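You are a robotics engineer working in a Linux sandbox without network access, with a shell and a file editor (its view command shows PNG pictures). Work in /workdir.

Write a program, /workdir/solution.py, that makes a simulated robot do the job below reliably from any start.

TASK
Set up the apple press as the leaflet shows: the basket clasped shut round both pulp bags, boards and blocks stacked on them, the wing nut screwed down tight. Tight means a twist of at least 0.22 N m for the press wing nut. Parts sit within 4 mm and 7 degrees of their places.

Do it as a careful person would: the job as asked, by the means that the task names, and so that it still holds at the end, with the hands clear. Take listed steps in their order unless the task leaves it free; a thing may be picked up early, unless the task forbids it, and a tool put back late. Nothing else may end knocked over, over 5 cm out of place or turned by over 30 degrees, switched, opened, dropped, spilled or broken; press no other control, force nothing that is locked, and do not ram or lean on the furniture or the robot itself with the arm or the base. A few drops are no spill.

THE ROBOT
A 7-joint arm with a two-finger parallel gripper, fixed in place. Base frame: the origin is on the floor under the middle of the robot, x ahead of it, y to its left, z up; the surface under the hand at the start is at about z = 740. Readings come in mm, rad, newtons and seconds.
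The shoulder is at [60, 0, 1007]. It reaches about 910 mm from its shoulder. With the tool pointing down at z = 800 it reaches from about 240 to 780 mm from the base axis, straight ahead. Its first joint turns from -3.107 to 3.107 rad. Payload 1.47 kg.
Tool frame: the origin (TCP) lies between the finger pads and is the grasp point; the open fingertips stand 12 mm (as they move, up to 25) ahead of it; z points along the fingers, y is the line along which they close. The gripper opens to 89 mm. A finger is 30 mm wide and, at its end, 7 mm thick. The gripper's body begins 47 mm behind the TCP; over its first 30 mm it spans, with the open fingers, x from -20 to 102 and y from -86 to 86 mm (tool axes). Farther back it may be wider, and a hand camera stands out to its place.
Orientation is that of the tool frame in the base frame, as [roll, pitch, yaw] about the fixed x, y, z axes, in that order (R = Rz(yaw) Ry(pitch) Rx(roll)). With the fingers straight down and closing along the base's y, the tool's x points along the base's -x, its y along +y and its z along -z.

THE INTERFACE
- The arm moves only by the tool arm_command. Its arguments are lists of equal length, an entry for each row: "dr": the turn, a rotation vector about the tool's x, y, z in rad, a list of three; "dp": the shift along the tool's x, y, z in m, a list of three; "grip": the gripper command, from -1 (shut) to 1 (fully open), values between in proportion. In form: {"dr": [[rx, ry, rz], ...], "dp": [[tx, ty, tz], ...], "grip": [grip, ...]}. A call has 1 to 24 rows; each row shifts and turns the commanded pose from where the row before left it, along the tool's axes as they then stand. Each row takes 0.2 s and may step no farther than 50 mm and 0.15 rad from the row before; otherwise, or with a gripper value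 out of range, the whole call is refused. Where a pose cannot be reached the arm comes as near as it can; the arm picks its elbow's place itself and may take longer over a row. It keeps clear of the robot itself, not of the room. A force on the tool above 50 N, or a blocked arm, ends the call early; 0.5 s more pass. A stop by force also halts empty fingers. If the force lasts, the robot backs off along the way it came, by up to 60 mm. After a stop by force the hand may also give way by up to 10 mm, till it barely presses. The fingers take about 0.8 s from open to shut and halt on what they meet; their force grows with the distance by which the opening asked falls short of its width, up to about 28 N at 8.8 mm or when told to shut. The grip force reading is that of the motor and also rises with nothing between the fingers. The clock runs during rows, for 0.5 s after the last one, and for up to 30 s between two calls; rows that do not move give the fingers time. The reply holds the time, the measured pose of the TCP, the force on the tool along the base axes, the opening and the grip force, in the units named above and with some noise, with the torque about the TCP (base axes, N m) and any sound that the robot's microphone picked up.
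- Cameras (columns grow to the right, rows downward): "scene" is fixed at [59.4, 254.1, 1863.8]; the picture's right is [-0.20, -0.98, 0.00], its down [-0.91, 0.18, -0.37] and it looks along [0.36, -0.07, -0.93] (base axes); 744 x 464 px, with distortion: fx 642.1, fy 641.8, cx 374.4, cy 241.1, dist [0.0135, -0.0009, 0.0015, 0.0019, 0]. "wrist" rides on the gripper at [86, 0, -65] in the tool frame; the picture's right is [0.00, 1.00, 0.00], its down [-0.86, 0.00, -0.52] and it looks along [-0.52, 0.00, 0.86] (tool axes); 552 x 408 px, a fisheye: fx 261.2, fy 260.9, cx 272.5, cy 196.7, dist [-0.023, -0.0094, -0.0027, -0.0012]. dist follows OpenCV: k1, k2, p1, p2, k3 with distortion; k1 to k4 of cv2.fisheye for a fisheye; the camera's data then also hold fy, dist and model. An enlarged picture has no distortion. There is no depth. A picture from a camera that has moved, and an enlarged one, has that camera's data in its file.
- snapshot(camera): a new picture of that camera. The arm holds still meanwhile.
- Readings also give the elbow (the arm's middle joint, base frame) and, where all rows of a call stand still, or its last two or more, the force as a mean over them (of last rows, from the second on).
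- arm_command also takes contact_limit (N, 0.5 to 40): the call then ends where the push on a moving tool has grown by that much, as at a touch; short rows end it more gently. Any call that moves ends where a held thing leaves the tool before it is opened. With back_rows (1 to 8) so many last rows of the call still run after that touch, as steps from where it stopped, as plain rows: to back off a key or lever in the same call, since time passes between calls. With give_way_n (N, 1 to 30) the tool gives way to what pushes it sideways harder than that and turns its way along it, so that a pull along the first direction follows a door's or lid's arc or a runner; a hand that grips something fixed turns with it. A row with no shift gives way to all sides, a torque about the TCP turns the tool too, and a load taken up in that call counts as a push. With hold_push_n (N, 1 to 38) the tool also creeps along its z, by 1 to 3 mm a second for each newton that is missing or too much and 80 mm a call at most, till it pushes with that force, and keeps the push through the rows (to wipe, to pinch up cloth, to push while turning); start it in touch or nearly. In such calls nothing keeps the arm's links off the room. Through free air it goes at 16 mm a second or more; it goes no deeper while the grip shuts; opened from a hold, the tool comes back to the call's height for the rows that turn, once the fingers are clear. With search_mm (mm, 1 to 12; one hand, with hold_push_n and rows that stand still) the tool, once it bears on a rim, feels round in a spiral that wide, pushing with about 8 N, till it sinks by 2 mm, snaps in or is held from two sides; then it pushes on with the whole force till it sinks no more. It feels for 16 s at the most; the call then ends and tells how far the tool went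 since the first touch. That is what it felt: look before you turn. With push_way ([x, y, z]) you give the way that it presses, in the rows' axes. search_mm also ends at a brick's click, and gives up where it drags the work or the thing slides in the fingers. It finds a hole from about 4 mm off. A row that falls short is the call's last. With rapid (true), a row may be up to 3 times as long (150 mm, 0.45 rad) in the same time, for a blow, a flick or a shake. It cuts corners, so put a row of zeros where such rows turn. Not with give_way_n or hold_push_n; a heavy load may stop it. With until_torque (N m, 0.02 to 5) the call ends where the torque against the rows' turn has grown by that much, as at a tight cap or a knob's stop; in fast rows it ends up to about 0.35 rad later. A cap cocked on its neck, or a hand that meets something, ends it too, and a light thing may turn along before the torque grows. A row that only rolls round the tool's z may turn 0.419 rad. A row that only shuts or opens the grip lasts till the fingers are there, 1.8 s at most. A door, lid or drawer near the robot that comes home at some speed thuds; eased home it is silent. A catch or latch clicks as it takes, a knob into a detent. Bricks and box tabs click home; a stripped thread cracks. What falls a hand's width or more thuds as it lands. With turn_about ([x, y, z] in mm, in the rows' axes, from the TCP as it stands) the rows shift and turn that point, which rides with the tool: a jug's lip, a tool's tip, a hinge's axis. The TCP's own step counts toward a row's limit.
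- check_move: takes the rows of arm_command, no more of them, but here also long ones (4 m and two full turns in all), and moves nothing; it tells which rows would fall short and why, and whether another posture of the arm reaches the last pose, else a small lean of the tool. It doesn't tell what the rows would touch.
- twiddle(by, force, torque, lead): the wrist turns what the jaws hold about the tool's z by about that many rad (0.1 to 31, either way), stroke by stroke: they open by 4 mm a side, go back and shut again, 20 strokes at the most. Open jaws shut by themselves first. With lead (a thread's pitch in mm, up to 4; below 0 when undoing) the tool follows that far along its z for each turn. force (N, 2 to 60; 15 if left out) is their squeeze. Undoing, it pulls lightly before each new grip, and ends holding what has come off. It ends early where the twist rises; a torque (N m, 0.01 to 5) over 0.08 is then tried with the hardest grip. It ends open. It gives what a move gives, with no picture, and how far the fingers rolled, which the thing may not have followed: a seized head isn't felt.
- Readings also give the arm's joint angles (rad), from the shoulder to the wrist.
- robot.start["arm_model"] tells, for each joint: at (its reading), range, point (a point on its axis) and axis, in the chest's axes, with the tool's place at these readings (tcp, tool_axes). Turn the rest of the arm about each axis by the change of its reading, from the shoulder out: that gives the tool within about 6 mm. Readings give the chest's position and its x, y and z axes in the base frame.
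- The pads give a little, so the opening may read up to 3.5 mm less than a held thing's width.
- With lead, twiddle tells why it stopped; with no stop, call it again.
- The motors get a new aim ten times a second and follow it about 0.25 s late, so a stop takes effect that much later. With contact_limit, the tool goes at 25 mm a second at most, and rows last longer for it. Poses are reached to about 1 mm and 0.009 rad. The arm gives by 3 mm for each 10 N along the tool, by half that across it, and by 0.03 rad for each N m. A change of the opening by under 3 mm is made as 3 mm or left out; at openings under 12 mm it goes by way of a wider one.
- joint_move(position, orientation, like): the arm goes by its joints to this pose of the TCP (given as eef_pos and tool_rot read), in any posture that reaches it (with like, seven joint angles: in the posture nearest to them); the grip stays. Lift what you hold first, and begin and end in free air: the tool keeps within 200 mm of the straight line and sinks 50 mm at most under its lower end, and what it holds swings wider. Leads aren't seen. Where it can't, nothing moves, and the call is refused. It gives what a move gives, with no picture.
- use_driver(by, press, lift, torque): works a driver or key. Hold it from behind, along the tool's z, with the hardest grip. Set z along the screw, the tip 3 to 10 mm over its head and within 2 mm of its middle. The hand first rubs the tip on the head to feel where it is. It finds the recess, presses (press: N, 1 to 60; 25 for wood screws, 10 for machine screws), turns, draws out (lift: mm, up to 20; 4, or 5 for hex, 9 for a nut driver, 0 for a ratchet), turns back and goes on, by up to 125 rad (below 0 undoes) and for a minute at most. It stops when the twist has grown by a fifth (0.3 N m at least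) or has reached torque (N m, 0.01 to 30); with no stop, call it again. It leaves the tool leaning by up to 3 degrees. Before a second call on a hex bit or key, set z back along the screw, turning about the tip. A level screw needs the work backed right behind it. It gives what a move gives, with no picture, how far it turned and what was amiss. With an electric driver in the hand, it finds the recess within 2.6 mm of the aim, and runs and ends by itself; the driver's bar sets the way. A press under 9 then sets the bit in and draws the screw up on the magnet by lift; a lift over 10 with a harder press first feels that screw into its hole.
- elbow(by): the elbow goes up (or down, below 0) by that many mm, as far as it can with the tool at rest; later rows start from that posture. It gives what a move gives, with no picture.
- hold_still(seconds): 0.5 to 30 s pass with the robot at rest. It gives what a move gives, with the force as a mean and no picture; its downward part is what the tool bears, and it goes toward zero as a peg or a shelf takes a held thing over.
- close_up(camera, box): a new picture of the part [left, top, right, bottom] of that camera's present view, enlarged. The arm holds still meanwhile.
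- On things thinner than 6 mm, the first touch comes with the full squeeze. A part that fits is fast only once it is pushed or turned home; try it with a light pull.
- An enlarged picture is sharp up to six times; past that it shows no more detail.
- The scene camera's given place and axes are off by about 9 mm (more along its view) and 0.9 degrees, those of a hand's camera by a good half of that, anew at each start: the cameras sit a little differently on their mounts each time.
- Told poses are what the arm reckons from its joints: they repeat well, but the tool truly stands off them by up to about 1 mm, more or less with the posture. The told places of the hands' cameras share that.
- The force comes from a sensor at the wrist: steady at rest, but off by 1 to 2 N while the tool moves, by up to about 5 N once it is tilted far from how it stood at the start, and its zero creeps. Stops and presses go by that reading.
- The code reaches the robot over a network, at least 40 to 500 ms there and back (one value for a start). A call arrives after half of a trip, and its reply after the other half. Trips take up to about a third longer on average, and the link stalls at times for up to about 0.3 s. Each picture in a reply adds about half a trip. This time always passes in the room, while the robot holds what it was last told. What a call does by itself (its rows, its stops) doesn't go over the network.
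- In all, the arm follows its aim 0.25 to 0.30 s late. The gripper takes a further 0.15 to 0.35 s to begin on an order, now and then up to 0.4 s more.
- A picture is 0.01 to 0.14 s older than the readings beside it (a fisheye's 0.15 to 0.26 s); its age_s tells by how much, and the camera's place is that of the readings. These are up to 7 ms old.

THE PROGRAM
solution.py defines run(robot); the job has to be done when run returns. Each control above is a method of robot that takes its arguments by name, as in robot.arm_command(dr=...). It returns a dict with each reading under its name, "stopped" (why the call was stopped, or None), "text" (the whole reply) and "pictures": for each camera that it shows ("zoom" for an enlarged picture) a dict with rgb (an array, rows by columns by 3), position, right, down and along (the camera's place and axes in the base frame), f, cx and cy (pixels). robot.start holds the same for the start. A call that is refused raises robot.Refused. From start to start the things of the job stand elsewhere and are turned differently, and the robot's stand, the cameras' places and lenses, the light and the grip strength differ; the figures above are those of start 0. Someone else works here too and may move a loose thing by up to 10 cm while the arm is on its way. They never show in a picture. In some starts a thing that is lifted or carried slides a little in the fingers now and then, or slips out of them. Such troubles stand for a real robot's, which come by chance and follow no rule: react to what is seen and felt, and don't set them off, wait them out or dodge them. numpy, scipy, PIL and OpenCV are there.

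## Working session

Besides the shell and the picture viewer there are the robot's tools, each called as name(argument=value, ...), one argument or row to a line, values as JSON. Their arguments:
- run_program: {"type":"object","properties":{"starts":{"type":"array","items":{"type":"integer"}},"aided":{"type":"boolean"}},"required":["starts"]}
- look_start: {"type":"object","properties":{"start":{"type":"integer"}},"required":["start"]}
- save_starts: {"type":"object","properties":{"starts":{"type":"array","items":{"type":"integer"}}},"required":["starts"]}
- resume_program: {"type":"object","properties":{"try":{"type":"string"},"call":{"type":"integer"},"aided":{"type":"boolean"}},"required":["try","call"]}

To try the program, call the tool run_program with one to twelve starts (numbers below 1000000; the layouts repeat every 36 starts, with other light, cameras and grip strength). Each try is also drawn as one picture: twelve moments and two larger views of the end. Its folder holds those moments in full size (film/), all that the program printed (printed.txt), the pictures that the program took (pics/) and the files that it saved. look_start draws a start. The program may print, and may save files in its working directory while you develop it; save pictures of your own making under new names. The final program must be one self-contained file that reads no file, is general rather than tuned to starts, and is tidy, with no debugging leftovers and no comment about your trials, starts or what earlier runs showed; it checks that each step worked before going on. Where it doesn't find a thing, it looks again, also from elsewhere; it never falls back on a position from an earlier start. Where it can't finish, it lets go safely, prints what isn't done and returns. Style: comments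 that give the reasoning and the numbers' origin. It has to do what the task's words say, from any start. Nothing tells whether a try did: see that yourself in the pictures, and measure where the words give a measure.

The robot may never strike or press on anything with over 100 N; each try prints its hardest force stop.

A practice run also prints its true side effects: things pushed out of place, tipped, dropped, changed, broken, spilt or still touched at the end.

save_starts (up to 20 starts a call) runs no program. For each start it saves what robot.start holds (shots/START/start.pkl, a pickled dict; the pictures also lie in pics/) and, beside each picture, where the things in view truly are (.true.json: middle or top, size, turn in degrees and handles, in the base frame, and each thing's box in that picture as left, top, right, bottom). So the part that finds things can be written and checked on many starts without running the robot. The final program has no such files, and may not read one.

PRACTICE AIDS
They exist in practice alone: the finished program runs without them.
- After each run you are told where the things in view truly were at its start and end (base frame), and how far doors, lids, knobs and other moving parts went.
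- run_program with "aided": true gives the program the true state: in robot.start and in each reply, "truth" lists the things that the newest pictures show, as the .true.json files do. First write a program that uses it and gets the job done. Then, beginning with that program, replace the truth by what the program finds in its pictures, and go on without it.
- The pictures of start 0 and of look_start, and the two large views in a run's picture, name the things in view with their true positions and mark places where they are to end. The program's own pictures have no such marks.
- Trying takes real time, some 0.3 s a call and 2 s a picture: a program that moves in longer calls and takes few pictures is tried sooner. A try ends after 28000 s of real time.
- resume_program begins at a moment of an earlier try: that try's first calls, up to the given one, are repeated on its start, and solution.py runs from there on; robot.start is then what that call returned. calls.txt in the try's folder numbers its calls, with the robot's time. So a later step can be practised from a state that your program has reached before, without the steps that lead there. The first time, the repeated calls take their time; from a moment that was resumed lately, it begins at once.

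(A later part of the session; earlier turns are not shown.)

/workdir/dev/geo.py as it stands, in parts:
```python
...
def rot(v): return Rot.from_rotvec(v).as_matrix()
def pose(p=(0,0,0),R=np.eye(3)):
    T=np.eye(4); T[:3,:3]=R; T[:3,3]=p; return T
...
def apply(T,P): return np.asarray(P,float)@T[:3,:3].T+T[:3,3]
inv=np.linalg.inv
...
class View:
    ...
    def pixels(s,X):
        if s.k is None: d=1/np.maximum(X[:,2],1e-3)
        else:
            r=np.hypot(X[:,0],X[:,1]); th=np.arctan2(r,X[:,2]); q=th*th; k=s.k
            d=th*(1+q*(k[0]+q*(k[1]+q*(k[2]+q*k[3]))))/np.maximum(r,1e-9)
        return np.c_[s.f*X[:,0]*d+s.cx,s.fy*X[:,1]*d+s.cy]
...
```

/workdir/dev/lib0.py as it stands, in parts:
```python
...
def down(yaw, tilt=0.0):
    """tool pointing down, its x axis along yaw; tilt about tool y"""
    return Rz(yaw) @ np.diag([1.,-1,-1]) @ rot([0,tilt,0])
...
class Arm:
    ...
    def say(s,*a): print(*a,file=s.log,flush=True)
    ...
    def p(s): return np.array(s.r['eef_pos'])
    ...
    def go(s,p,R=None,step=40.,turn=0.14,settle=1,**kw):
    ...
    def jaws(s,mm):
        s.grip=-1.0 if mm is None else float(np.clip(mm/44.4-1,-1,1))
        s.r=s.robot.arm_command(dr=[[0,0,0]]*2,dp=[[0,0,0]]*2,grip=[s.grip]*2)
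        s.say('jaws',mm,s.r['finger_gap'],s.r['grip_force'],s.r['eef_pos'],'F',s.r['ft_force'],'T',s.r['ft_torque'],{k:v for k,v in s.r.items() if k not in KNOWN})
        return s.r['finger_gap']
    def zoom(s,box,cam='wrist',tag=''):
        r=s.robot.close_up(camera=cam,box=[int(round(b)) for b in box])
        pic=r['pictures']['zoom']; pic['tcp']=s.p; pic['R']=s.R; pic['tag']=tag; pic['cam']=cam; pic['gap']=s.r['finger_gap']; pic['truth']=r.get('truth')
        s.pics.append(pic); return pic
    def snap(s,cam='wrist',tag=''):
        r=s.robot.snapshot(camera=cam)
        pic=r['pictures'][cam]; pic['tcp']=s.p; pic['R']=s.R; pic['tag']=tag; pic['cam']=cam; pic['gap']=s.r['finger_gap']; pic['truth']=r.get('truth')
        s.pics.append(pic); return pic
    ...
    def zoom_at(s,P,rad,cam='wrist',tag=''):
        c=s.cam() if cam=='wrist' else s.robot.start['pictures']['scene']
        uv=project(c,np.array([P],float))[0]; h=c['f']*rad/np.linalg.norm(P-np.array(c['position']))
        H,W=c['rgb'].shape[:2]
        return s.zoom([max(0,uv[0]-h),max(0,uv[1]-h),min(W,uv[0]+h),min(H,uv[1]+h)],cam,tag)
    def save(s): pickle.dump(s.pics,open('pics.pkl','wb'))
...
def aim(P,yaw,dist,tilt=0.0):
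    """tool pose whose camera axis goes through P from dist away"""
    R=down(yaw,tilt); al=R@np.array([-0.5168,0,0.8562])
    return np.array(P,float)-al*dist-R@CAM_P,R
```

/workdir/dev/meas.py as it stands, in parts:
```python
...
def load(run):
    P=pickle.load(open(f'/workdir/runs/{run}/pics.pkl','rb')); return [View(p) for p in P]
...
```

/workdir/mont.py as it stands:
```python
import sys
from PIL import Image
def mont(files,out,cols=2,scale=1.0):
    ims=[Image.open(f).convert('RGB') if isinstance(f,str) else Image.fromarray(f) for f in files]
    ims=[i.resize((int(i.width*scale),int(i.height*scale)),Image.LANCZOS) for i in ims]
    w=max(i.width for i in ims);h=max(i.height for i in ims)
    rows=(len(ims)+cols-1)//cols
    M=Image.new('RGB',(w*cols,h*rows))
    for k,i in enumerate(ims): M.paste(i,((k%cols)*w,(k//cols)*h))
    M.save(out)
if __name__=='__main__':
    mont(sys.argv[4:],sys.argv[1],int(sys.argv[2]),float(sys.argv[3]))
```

View /workdir/tmp/a.png

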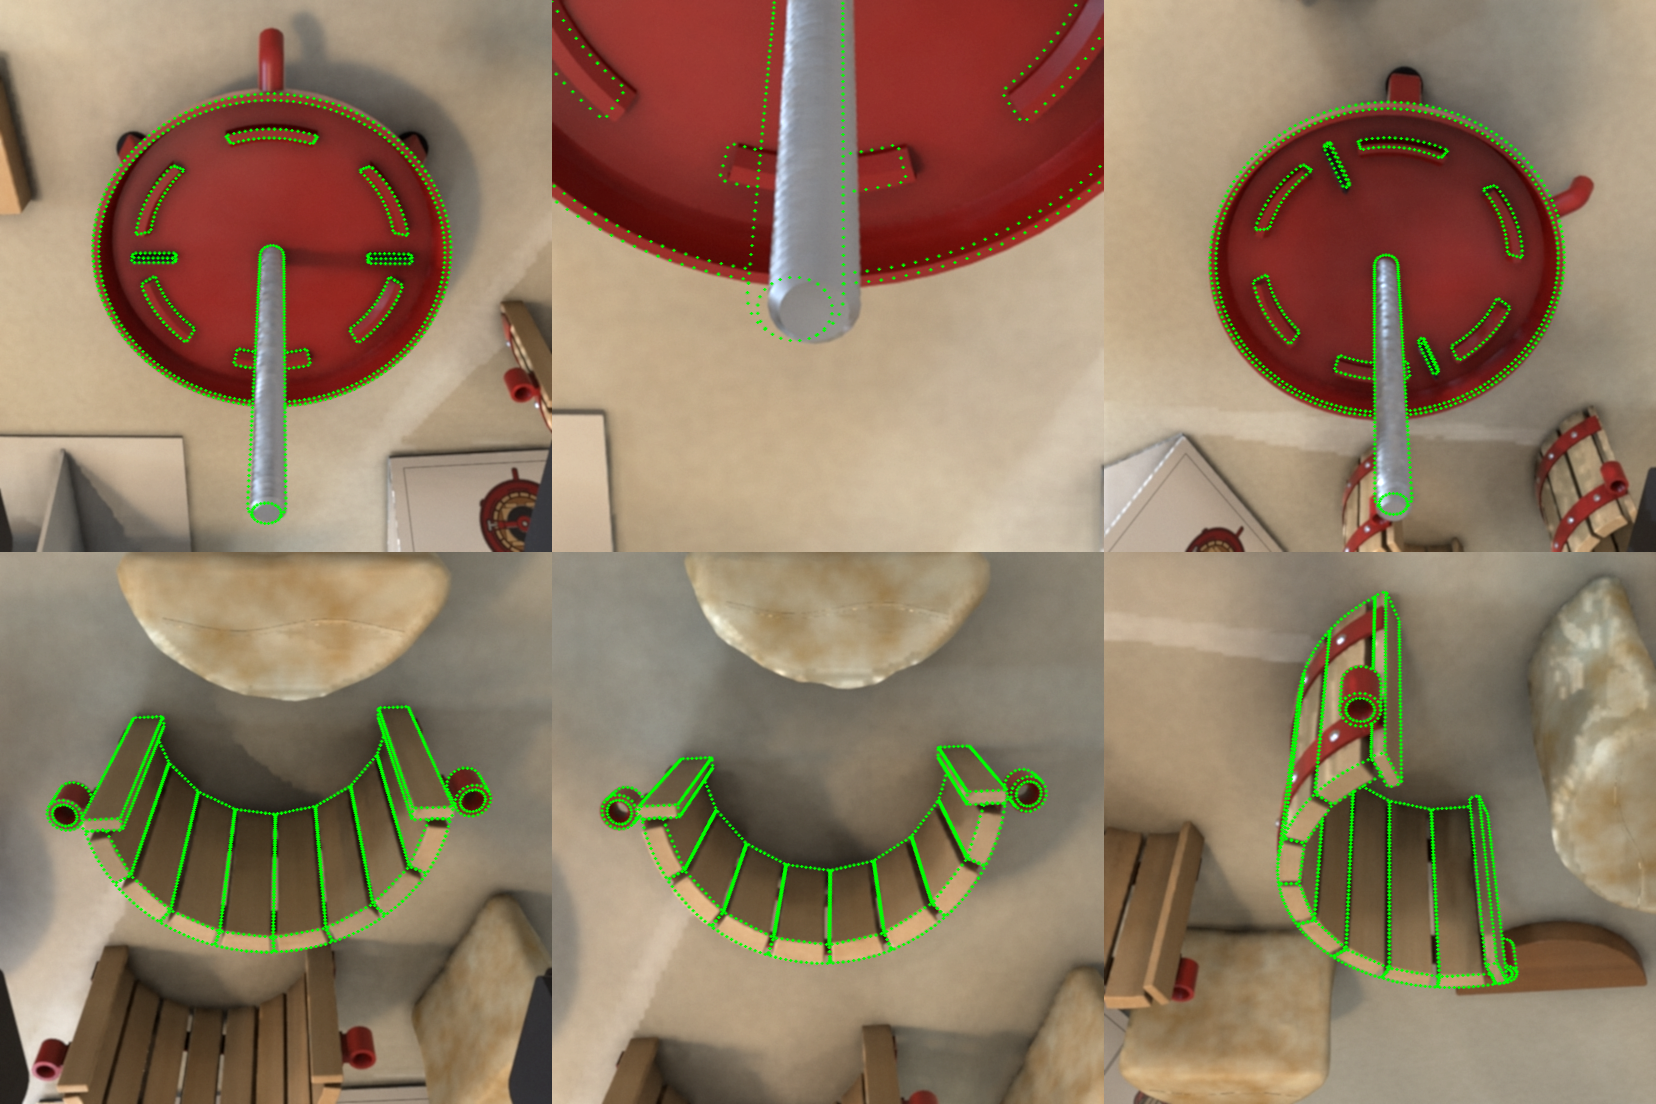

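```bash
cd /workdir
cat > solution.py <<'EOF'
import sys; sys.path.insert(0,'/workdir/dev')
from lib0 import *
def run(robot):
    a=Arm(robot)
    c=robot.start['pictures']['scene']; C=np.array(c['position'])
    P=np.array([430,-230,1000.])
    a.go([a.p[0],a.p[1],1080]); a.go([P[0],P[1],1080])
    az=np.arctan2(*(C-P)[[1,0]])
    for yaw in (az,az-np.pi/2):
        a.go(P,down(yaw),settle=2); a.go(P,down(yaw),settle=2)
        for g in (88.7,44,8):
            a.jaws(g)
            a.zoom_at(P+[0,0,55],125,'scene','grip')
            if yaw==az:
                a.snap(tag='f'); a.zoom([130,200,420,400],tag='f')
    a.save()
EOF
```

```text
(no output)
```

run_program(
  starts=[17],
  aided=true,
)

```text
start 17: the program ran to its end; ended at 25 s after 24 calls; force stops 0; side effects: none; picture: runs/006_start17/film.png
truly, at the start (base frame, mm): press pan middle [545.0, -21.0, 847.0], turned -92.0 degrees; basket half middle [480.0, 229.0, 787.0], turned -100.0 degrees; steel clasp middle [560.0, -376.0, 769.0], turned -90.0 degrees; apple pulp bag middle [587.0, 475.0, 784.0], turned 37.0 degrees; half-moon board middle [354.0, 175.0, 747.0], turned 7.0 degrees; basket half middle [602.0, 231.0, 787.0], turned 65.0 degrees; steel clasp middle [560.0, -426.0, 769.0], turned -90.0 degrees; apple pulp bag middle [460.0, 475.0, 784.0], turned -129.0 degrees; half-moon board middle [365.0, 317.0, 747.0], turned 104.0 degrees; press block middle [490.0, -370.0, 750.0], turned 65.0 degrees; press block middle [388.0, 78.0, 750.0], turned 113.0 degrees; press block middle [596.0, -181.0, 750.0], turned -22.0 degrees; press block middle [632.0, -382.0, 750.0], turned 85.0 degrees; thrust plate middle [427.0, -193.0, 748.0], turned -59.0 degrees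; press wing nut middle [386.0, -330.0, 752.0], turned 134.0 degrees; clasp holder middle [560.0, -400.0, 752.0], turned -90.0 degrees
truly, at the end (base frame, mm): press pan middle [545.0, -21.0, 847.0], turned -92.0 degrees; basket half middle [480.0, 229.0, 787.0], turned -100.0 degrees; steel clasp middle [560.0, -376.0, 769.0], turned -90.0 degrees; apple pulp bag middle [587.0, 475.0, 784.0], turned 37.0 degrees; half-moon board middle [354.0, 175.0, 747.0], turned 7.0 degrees; basket half middle [602.0, 231.0, 787.0], turned 65.0 degrees; steel clasp middle [560.0, -426.0, 769.0], turned -90.0 degrees; half-moon board middle [365.0, 317.0, 747.0], turned 104.0 degrees; press block middle [490.0, -370.0, 750.0], turned 65.0 degrees; press block middle [388.0, 78.0, 750.0], turned 113.0 degrees; press block middle [596.0, -181.0, 750.0], turned -22.0 degrees; press block middle [632.0, -382.0, 750.0], turned 85.0 degrees; thrust plate middle [427.0, -193.0, 748.0], turned -59.0 degrees; press wing nut middle [386.0, -330.0, 752.0], turned 134.0 degrees; clasp holder middle [560.0, -400.0, 752.0], turned -90.0 degrees; leaflet middle [771.0, -260.0, 873.0], turned 90.0 degrees
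```

```bash
cd /workdir/dev; cat > m4.py <<'EOF'
from meas import *
V=load('006_start17')
out=[]
for v in V:
    if v.pic['tag']!='grip': continue
    # rectify to the tool plane facing the camera
    p,R=v.pic['tcp'],v.pic['R']; d=R.T@(v.told[:3,3]-p); ax=1 if abs(d[0])>abs(d[1]) else 0
    s=2.2; U,W=np.meshgrid(np.arange(-130,130,1/s),np.arange(-190,40,1/s))
    X=np.zeros(U.shape+(3,)); X[...,ax]=U; X[...,2]=W
    uv=v.pixels(apply(inv(v.told)@pose(p,R),X.reshape(-1,3))).reshape(U.shape+(2,)).astype(np.float32)
    im=cv2.remap(np.clip((v.rgb/255.)**.55*300,0,255).astype(np.uint8),uv,None,cv2.INTER_CUBIC)
    for u in range(-120,130,20):
        cv2.line(im,(int((u+130)*s),0),(int((u+130)*s),8),(0,255,0)); cv2.putText(im,str(u),(int((u+130)*s)-10,20),0,.35,(0,255,0))
    for w in range(-180,40,20):
        cv2.putText(im,str(w),(0,int((w+190)*s)+3),0,.35,(0,255,0))
        for u in range(-120,130,20): cv2.circle(im,(int((u+130)*s),int((w+190)*s)),1,(0,255,0),-1)
    print(d.round(),v.pic['gap']); out.append(im)
mont(out,'/workdir/tmp/a.png',3)
mont([np.clip((v.rgb/255.)**.6*300,0,255).astype(np.uint8) for k in (0,1) for v in V if v.pic['tag']=='f' and (v.k is None)==k],'/workdir/tmp/b.png',3)
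EOF
python3 m4.py
```

```text
[ 652.    1. -424.] 88.9
[ 652.    1. -424.] 44.1
[ 652.    1. -424.] 8.0
[  -2. -651. -426.] 88.9
[  -2. -651. -426.] 44.1
[  -2. -651. -426.] 8.4
```

View /workdir/tmp/a.png

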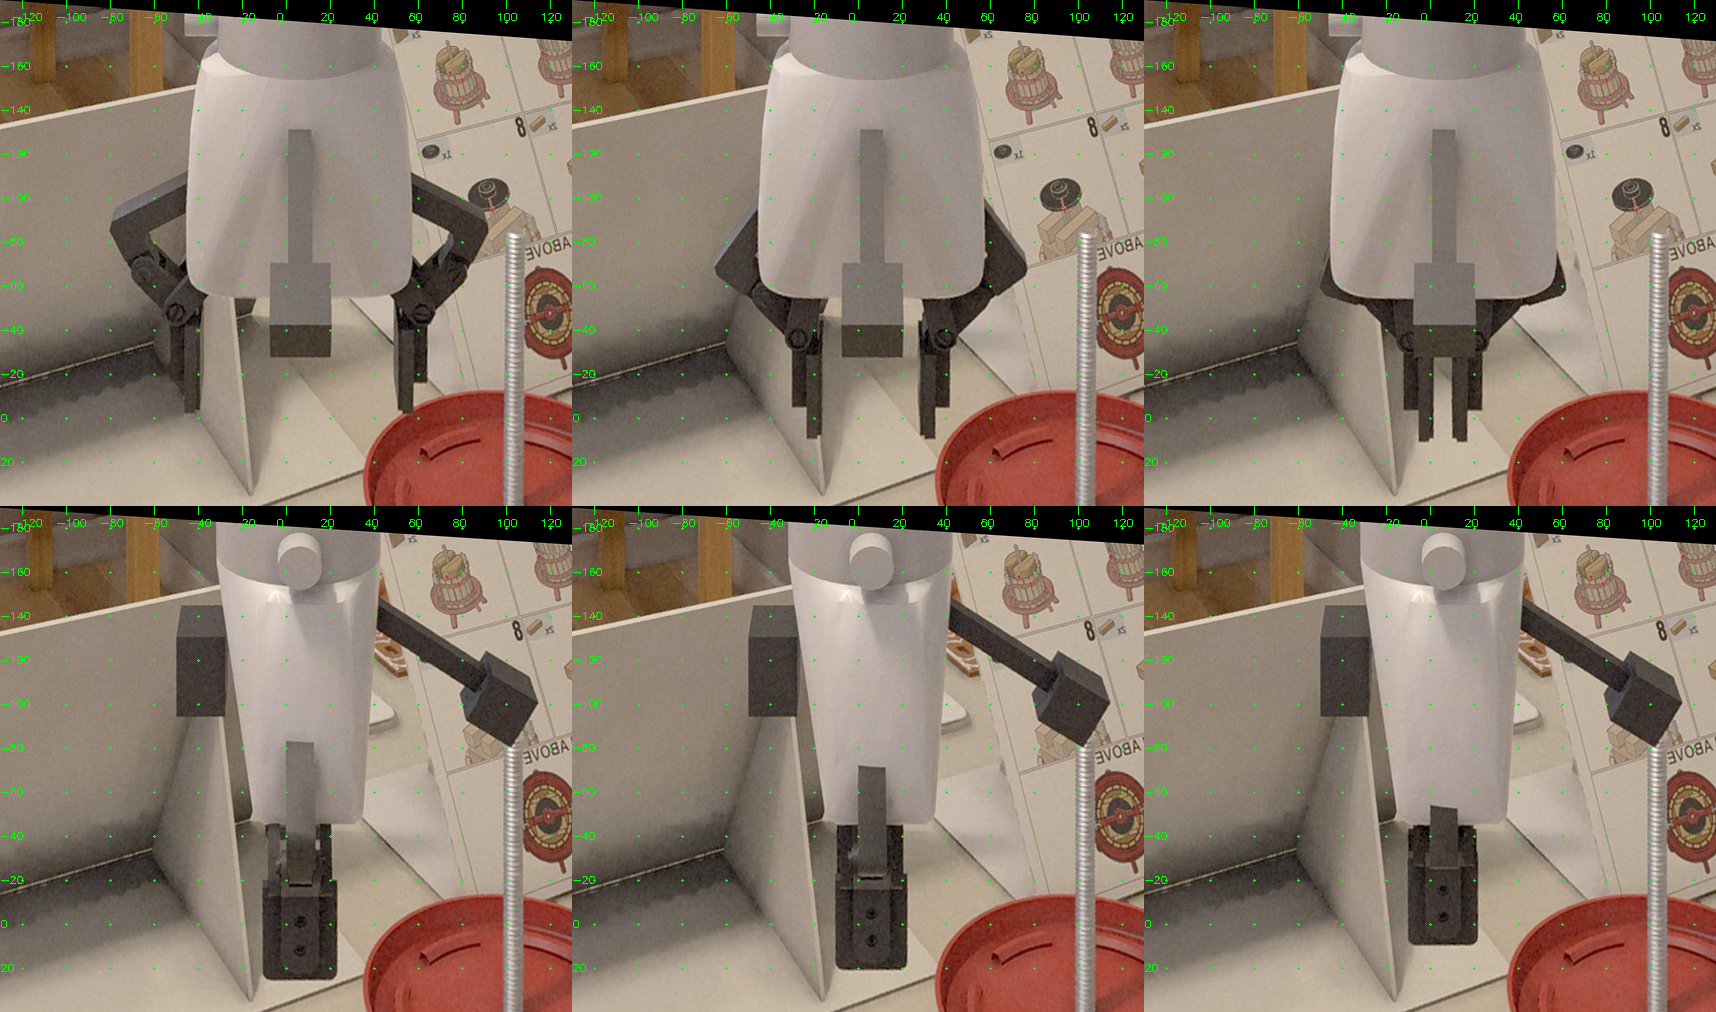

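View /workdir/tmp/b.png

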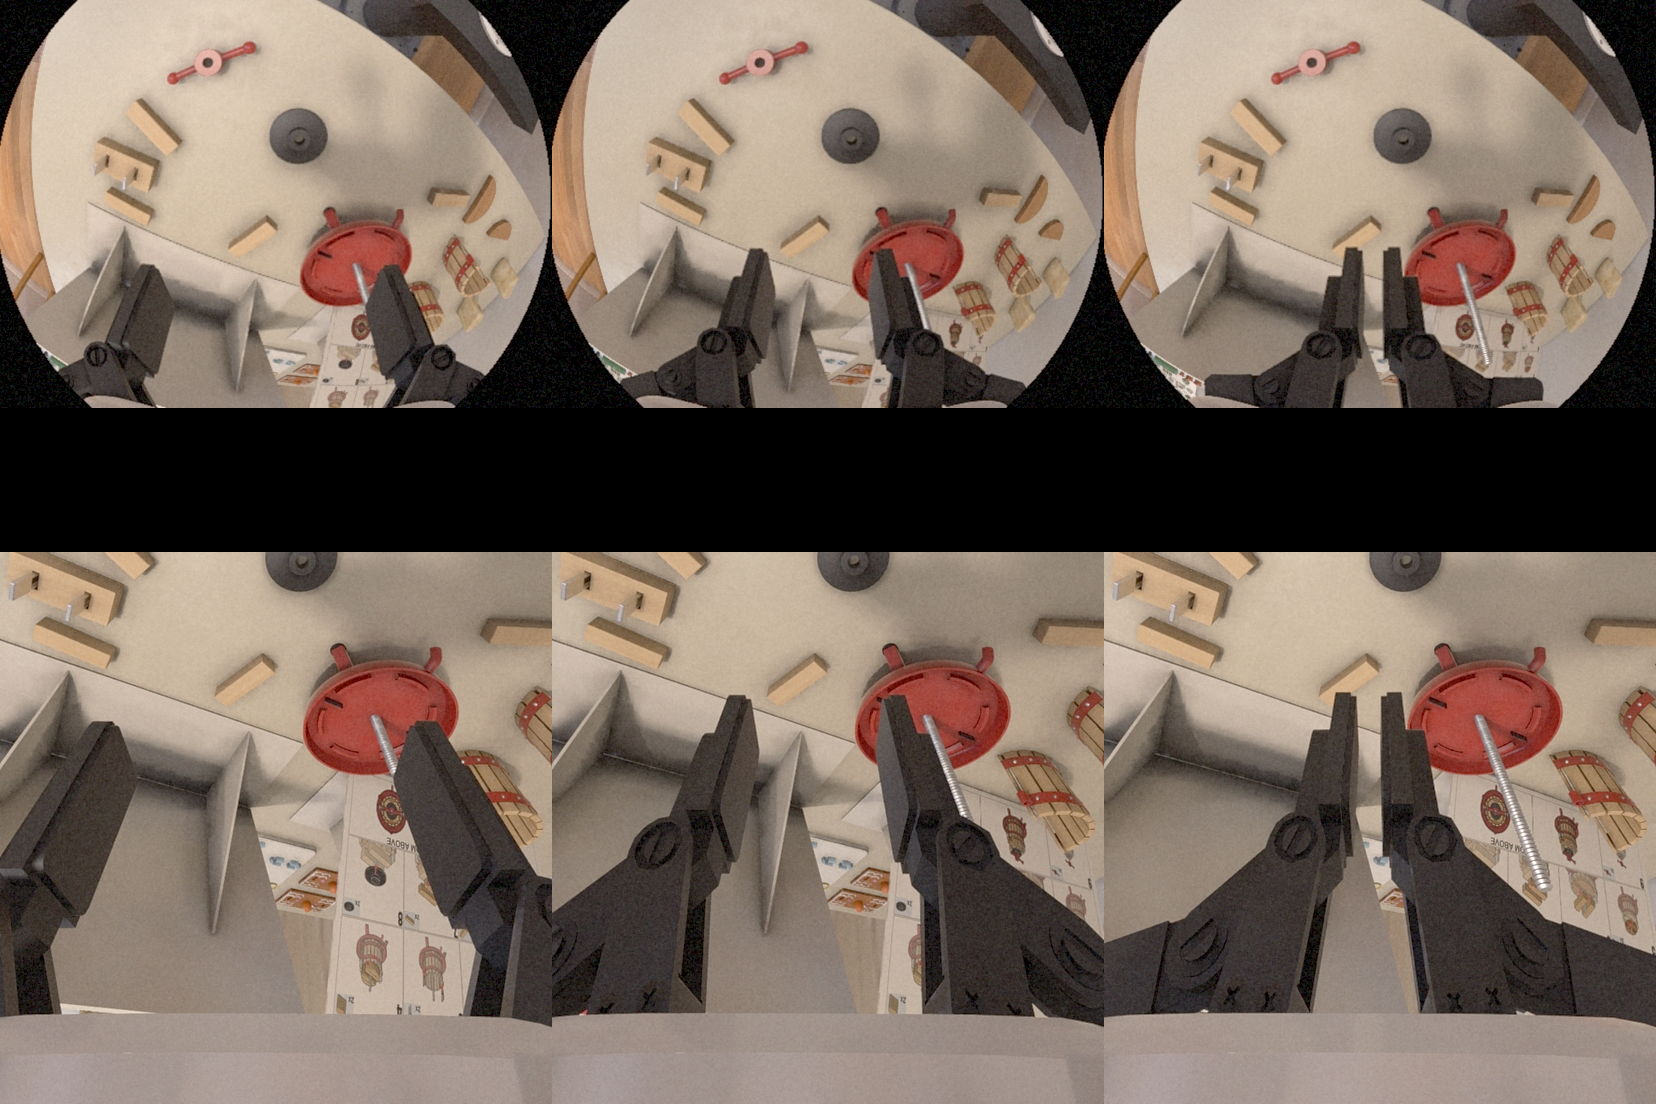

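```bash
cd /workdir
cat > solution.py <<'EOF'
import sys; sys.path.insert(0,'/workdir/dev')
from lib0 import *
def jm(a,p,R):
    az=np.arctan2(p[1],p[0]-60); yaw=np.arctan2(R[1,0],R[0,0]); q7=(az-yaw+np.pi)%(2*np.pi)-np.pi
    try: a.r=a.robot.joint_move(position=list(map(float,p)),orientation=Rot.from_matrix(R).as_euler('xyz').tolist(),like=[az,0,0,1.7,0,1.4,q7])
    except a.robot.Refused as e: a.say('refused',e); return
    a.say('jm',np.round(p),q7,a.r['eef_pos'],a.r['joint angles'],a.r['time'])
    a.r=a.robot.hold_still(seconds=0.5)
def run(robot):
    a=Arm(robot)
    a.go([450,100,1120])
    for p,yaw,t in [([560,-250,1120],0,0.55),([500,-400,1120],-90,0),([560,0,1120],90,0.2),([500,-50,1120],-60,0.2),([560,250,1120],0,0.55),([520,450,1120],90,0.2)]:
        jm(a,np.array(p),down(np.radians(yaw),t)); a.snap(tag='s'); a.zoom([90,20,460,300],tag='s')
    jm(a,np.array([600,130,1080]),down(0,0.9))
    a.go([640,130,1000],down(0,1.0),settle=2,contact_limit=3)
    a.snap(tag='l')
    for P in([735,125,790],[775,210,870],[775,310,870],[775,115,870],[735,270,790]):
        a.zoom_at(np.array(P,float),55,tag='l')
    a.go([560,130,1120])
    a.save()
EOF
```

```text
(no output)
```

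run_program(
  starts=[2],
  aided=true,
)

```text
start 2: the program ran to its end; ended at 41 s after 35 calls; force stops 0; side effects: none; picture: runs/007_start2/film.png
truly, at the start (base frame, mm): press pan middle [551.0, 0.0, 847.0], turned -90.0 degrees; basket half middle [485.0, 190.0, 787.0], turned -89.0 degrees; steel clasp middle [585.0, -373.0, 769.0], turned -111.0 degrees; apple pulp bag middle [600.0, 387.0, 784.0], turned -112.0 degrees; half-moon board middle [384.0, 167.0, 747.0], turned 45.0 degrees; basket half middle [606.0, 198.0, 787.0], turned -57.0 degrees; steel clasp middle [567.0, -419.0, 769.0], turned -111.0 degrees; apple pulp bag middle [497.0, 415.0, 784.0], turned 79.0 degrees; half-moon board middle [366.0, 316.0, 747.0], turned -140.0 degrees; press block middle [387.0, 45.0, 750.0], turned 0.0 degrees; press block middle [459.0, -344.0, 750.0], turned -69.0 degrees; press block middle [364.0, -85.0, 750.0], turned 98.0 degrees; press block middle [575.0, -147.0, 750.0], turned -171.0 degrees; thrust plate middle [459.0, -227.0, 748.0], turned -131.0 degrees; press wing nut middle [389.0, -393.0, 752.0], turned -98.0 degrees; leaflet middle [801.0, 267.0, 873.0], turned -89.0 degrees
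truly, at the end (base frame, mm): press pan middle [551.0, 0.0, 847.0], turned -90.0 degrees; basket half middle [485.0, 190.0, 787.0], turned -89.0 degrees; steel clasp middle [585.0, -373.0, 769.0], turned -111.0 degrees; apple pulp bag middle [600.0, 387.0, 784.0], turned -112.0 degrees; basket half middle [606.0, 198.0, 787.0], turned -57.0 degrees; steel clasp middle [567.0, -419.0, 769.0], turned -111.0 degrees; apple pulp bag middle [497.0, 415.0, 784.0], turned 79.0 degrees; half-moon board middle [366.0, 316.0, 747.0], turned -140.0 degrees; press block middle [459.0, -344.0, 750.0], turned -69.0 degrees; press block middle [575.0, -147.0, 750.0], turned -171.0 degrees; thrust plate middle [459.0, -227.0, 748.0], turned -131.0 degrees; press wing nut middle [389.0, -393.0, 752.0], turned -98.0 degrees; leaflet middle [801.0, 267.0, 873.0], turned -89.0 degrees
```

```bash
cd /workdir/dev; cut -c1-170 ../runs/007_start2/log.txt; cat > m5.py <<'EOF'
from meas import *
V=load('007_start2')
mont([v.rgb for v in V if v.pic['tag']=='s' and v.k is not None],'/workdir/tmp/a.png',3)
mont([v.rgb for v in V if v.pic['tag']=='l'],'/workdir/tmp/b.png',3)
print({(t['name'],tuple(t['centre']),tuple(t['size']),t['yaw']) for v in V for t in (v.pic['truth'] or []) if t['name'] in('leaflet',) or 'press' not in t['name'] and t['size'][0]>160})
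EOF
python3 m5.py
```

```text
go [ 450  100 1120] -> [449.6, 99.9, 1120.4] [3.139, 0.002, 3.14] F [0.1, 0.1, 0.0] T [-0.02, 0.01, 0.0] gap 88.9 q [0.412, -0.246, -0.136, 1.855, -0.031, 1.527, -2.859] 
jm [ 560 -250 1120] -0.46364760900080615 [559.8, -249.8, 1119.5] [-0.372, -0.086, -0.175, 1.887, 0.34, 0.888, -0.703] 4.8
jm [ 500 -400 1120] 0.8329812666744312 [500.6, -400.5, 1120.5] [-0.717, 0.538, -0.037, 0.862, 0.017, 1.742, 0.826] 9.0
jm [ 560    0 1120] -1.5707963267948963 [559.7, -0.3, 1120.8] [-0.192, 0.103, 0.103, 1.487, 0.185, 1.569, -1.662] 14.1
jm [ 500  -50 1120] 0.9340465696061129 [500.1, -50.2, 1120.4] [-0.087, -0.202, 0.056, 1.854, -0.162, 1.388, 1.035] 19.5
jm [ 560  250 1120] 0.46364760900080615 [560.5, 249.1, 1119.8] [0.826, -0.086, -0.26, 1.883, -0.387, 0.899, 0.733] 23.6
jm [ 520  450 1120] -0.7963867320801814 [520.1, 449.9, 1119.7] [0.654, 0.618, 0.129, 0.78, 0.068, 1.613, -0.806] 28.4
jm [ 600  130 1080] 0.23624526071843732 [599.5, 130.1, 1080.1] [0.38, -0.208, -0.159, 2.295, -0.906, 0.253, 1.005] 32.8
go [ 640  130 1000] -> [640.7, 130.0, 999.7] [-3.135, -0.996, 0.0] F [0.1, -1.0, -1.1] T [0.08, -0.12, 0.13] gap 88.9 q [0.248, 0.066, -0.099, 2.124, -1.909, 0.12, 1.998]
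go [ 560  130 1120] -> [558.6, 130.5, 1120.3] [-3.135, -1.0, 0.0] F [0.2, -1.0, -1.2] T [0.09, -0.13, 0.13] gap 88.9 q [0.379, -0.398, -0.129, 2.395, -1.033, 0.279, 1.115
{('leaflet', (771.0, -260.0, 873.0), (420.0, 193.0, 265.0), 90.0), ('leaflet', (801.0, 267.0, 873.0), (420.0, 193.0, 265.0), -89.0)}
```

View /workdir/tmp/a.png

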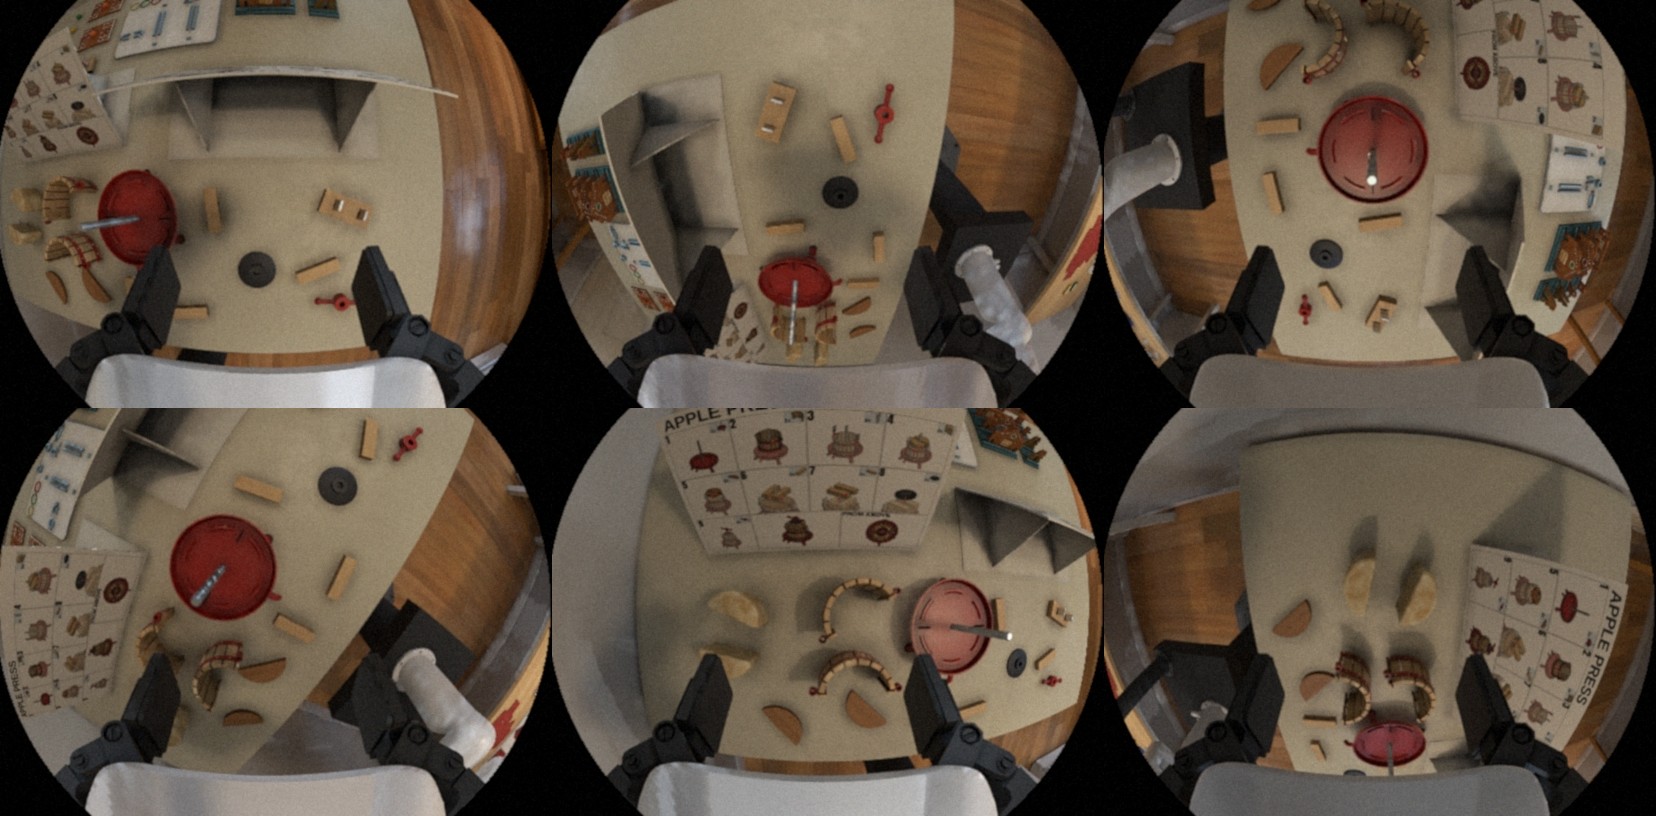

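View /workdir/tmp/b.png

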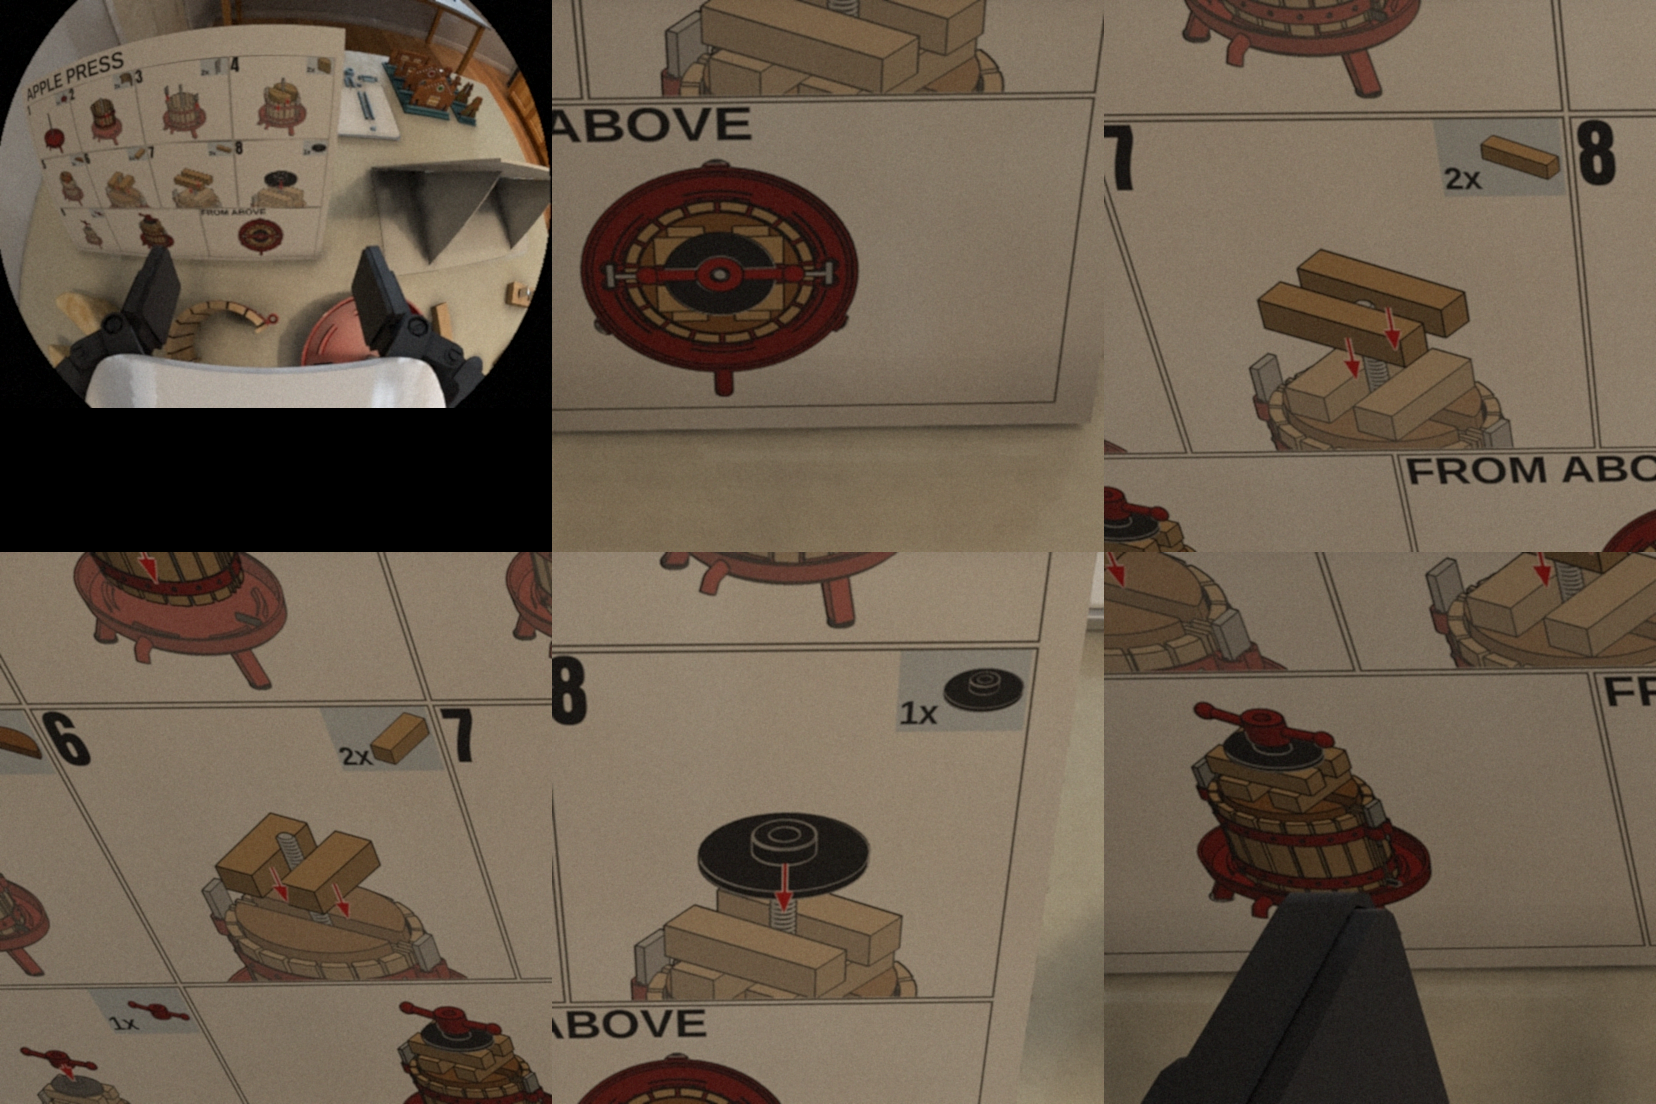

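```bash
cd /workdir/dev; cat > m6.py <<'EOF'
from meas import *
V=load('007_start2')
L=[v for v in V if v.pic['tag']=='l']
v=L[1]
# leaflet plane: leans back 30 deg or so; rectify by making the pan rim a circle
best=None
g=v.rgb.astype(float); m=((g[...,0]>1.7*g[...,1])|(g.sum(2)<90)); m[:150]=0; m[:,320:]=0
m=cv2.morphologyEx(m.astype(np.uint8),cv2.MORPH_CLOSE,np.ones((5,5)))
c=max(cv2.findContours(m,cv2.RETR_EXTERNAL,cv2.CHAIN_APPROX_NONE)[0],key=len)[:,0].astype(float)
from scipy.optimize import least_squares
def plane(a):
    R=rot([0,0,np.radians(1)]); e1=R@[0,-1,0]; e2=R@[np.sin(a),0,np.cos(a)]; return np.array([735,125,790.]),e1,e2
def topl(a,uv):
    o,e1,e2=plane(a); n=np.cross(e1,e2); d=np.c_[(uv[:,0]-v.cx)/v.f,(uv[:,1]-v.cy)/v.f,np.ones(len(uv))]@v.told[:3,:3].T
    X=v.told[:3,3]+d*(((o-v.told[:3,3])@n)/(d@n))[:,None]-o; return np.c_[X@e1,X@e2]
r=least_squares(lambda p:np.linalg.norm(topl(p[0],c)-p[1:3],axis=1)-p[3],[.5,-30,0,30],loss='cauchy',f_scale=.1); p=r.x; print(np.degrees(p[0]),p)
s=5; U,W=np.meshgrid(np.arange(-100,100,1/s),np.arange(100,-100,-1/s)); o,e1,e2=plane(p[0]); k=p[3]/91.3
X=o+(U*k+p[1])[...,None]*e1+(W*k+p[2])[...,None]*e2
uv=v.pixels(apply(inv(v.told),X.reshape(-1,3))).reshape(U.shape+(2,)).astype(np.float32)
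im=cv2.remap(np.clip((v.rgb/255.)**.7*400,0,255).astype(np.uint8),uv,None,cv2.INTER_CUBIC)
for u in range(-90,100,10):
    cv2.putText(im,str(u),((u+100)*s-10,15),0,.4,(0,90,0)); cv2.putText(im,str(u),(0,(100-u)*s+4),0,.4,(0,90,0))
    for w in range(-90,100,10): cv2.circle(im,((u+100)*s,(100-w)*s),1,(0,255,0),-1)
mont([im],'/workdir/tmp/a.png',1)
S=[v for v in V if v.pic['tag']=='s' and v.k is not None]
def ray(v,u,w):
    x,y=(u-v.cx)/v.f,(w-v.cy)/v.fy; r=np.hypot(x,y); th=r
    for i in range(9): q=th*th;k=v.k; th=r/(1+q*(k[0]+q*(k[1]+q*(k[2]+q*k[3]))))
    return v.told[:3,3],v.told[:3,:3]@[np.sin(th)*x/r,np.sin(th)*y/r,np.cos(th)]
def at(v,u,w,z): o,d=ray(v,u,w); return (o+d*(z-o[2])/d[2]).round()
print(S[0].told[:3,3],at(S[0],457,97,1005),at(S[0],270,72,1005),at(S[0],170,158,742),at(S[0],377,157,742),at(S[4],955-552,490-408,1005),at(S[1],607-552,108,1005))
EOF
python3 m6.py
```

```text
29.62377196146015 [  0.51703236 -19.99596984  -4.73320641  28.58753802]
[ 598.8 -251.  1220.3] [ 710. -455. 1005.] [ 713. -249. 1005.] [678. -50. 742.] [ 679. -456.  742.] [ 715.  119. 1005.] [ 698. -473. 1005.]
```

View /workdir/tmp/a.png

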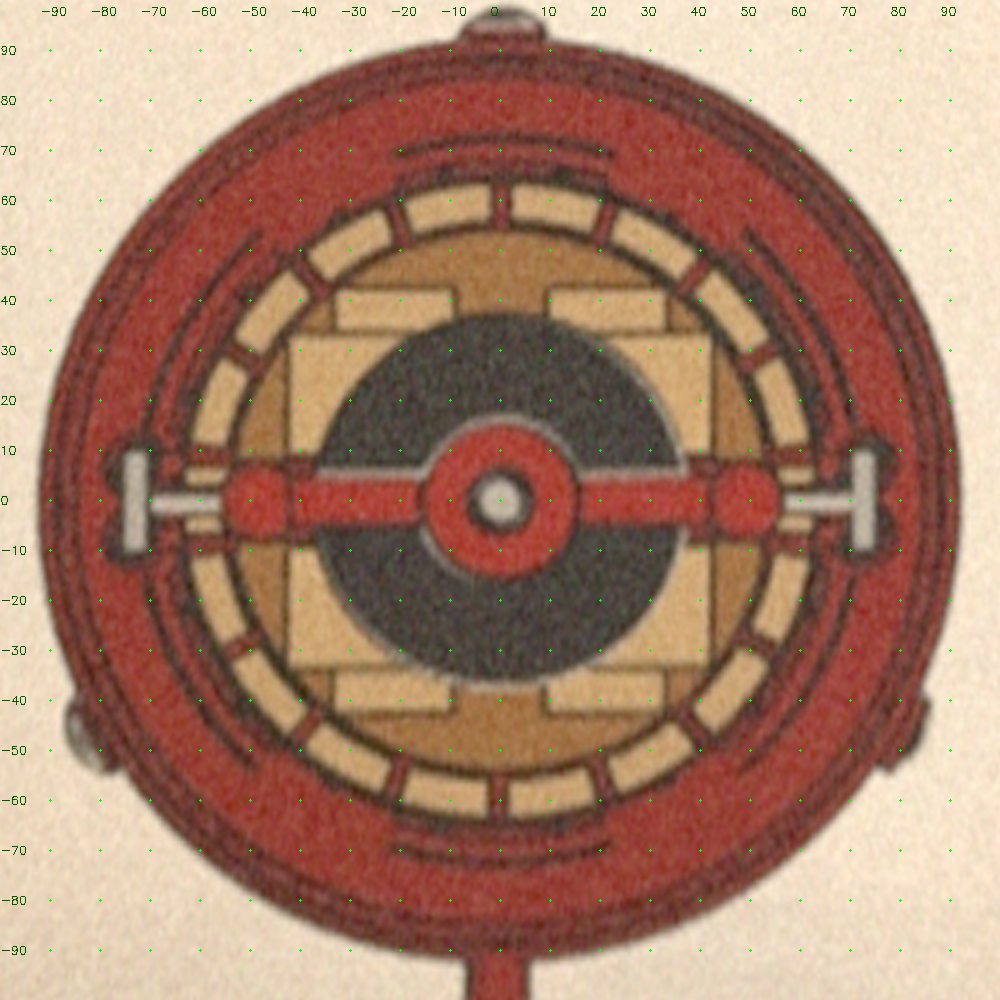

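```bash
cd /workdir
cat > solution.py <<'EOF'
import sys; sys.path.insert(0,'/workdir/dev')
from lib0 import *
def jm(a,p,R):
    az=np.arctan2(p[1],p[0]-60); yaw=np.arctan2(R[1,0],R[0,0]); q7=(az-yaw+np.pi)%(2*np.pi)-np.pi
    try: a.r=a.robot.joint_move(position=list(map(float,p)),orientation=Rot.from_matrix(R).as_euler('xyz').tolist(),like=[az,0,0,1.7,0,1.4,q7])
    except a.robot.Refused as e: a.say('refused',e); return
    a.say('jm',np.round(p),q7,a.r['eef_pos'],a.r['joint angles'],a.r['time'])
    a.r=a.robot.hold_still(seconds=0.5)
def run(robot):
    a=Arm(robot)
    pan=[t for t in robot.start['truth'] if t['name']=='press pan'][0]; y=np.radians(pan['yaw'])
    P=np.array(pan['centre'])+9*np.array([-np.sin(y),np.cos(y),0]); P[2]=800
    a.go([a.p[0],a.p[1],1110])
    for az in np.radians([-25,10,45,75]):
        jm(a,np.array([60+480*np.cos(az),480*np.sin(az),1110]),down(az,0.5)); a.snap(tag='s')
    az=np.arctan2(P[1],P[0]-60); u=np.array([np.cos(az),np.sin(az),0])
    for yaw,t in((-2.2,0),(-0.7,0),(0.8,0),(2.3,0)):
        jm(a,np.array([P[0],P[1],1050])-20*u,down(az+yaw,t)); a.zoom_at(P+[0,0,20],135,tag='pan')
    for g in(88.9,44,16):
        a.jaws(g); a.zoom([140,200,410,400],tag='f')
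    a.jaws(88.9)
    for yaw,t in((1.57,0.6),(-1.57,0.6)):
        p,R=aim(P,az+yaw,330,t); jm(a,p-30*u,R); a.zoom_at(P+[0,0,20],135,tag='pan')
    pickle.dump(robot.start['truth'],open('truth.pkl','wb'))
    a.save()
EOF
```

```text
(no output)
```

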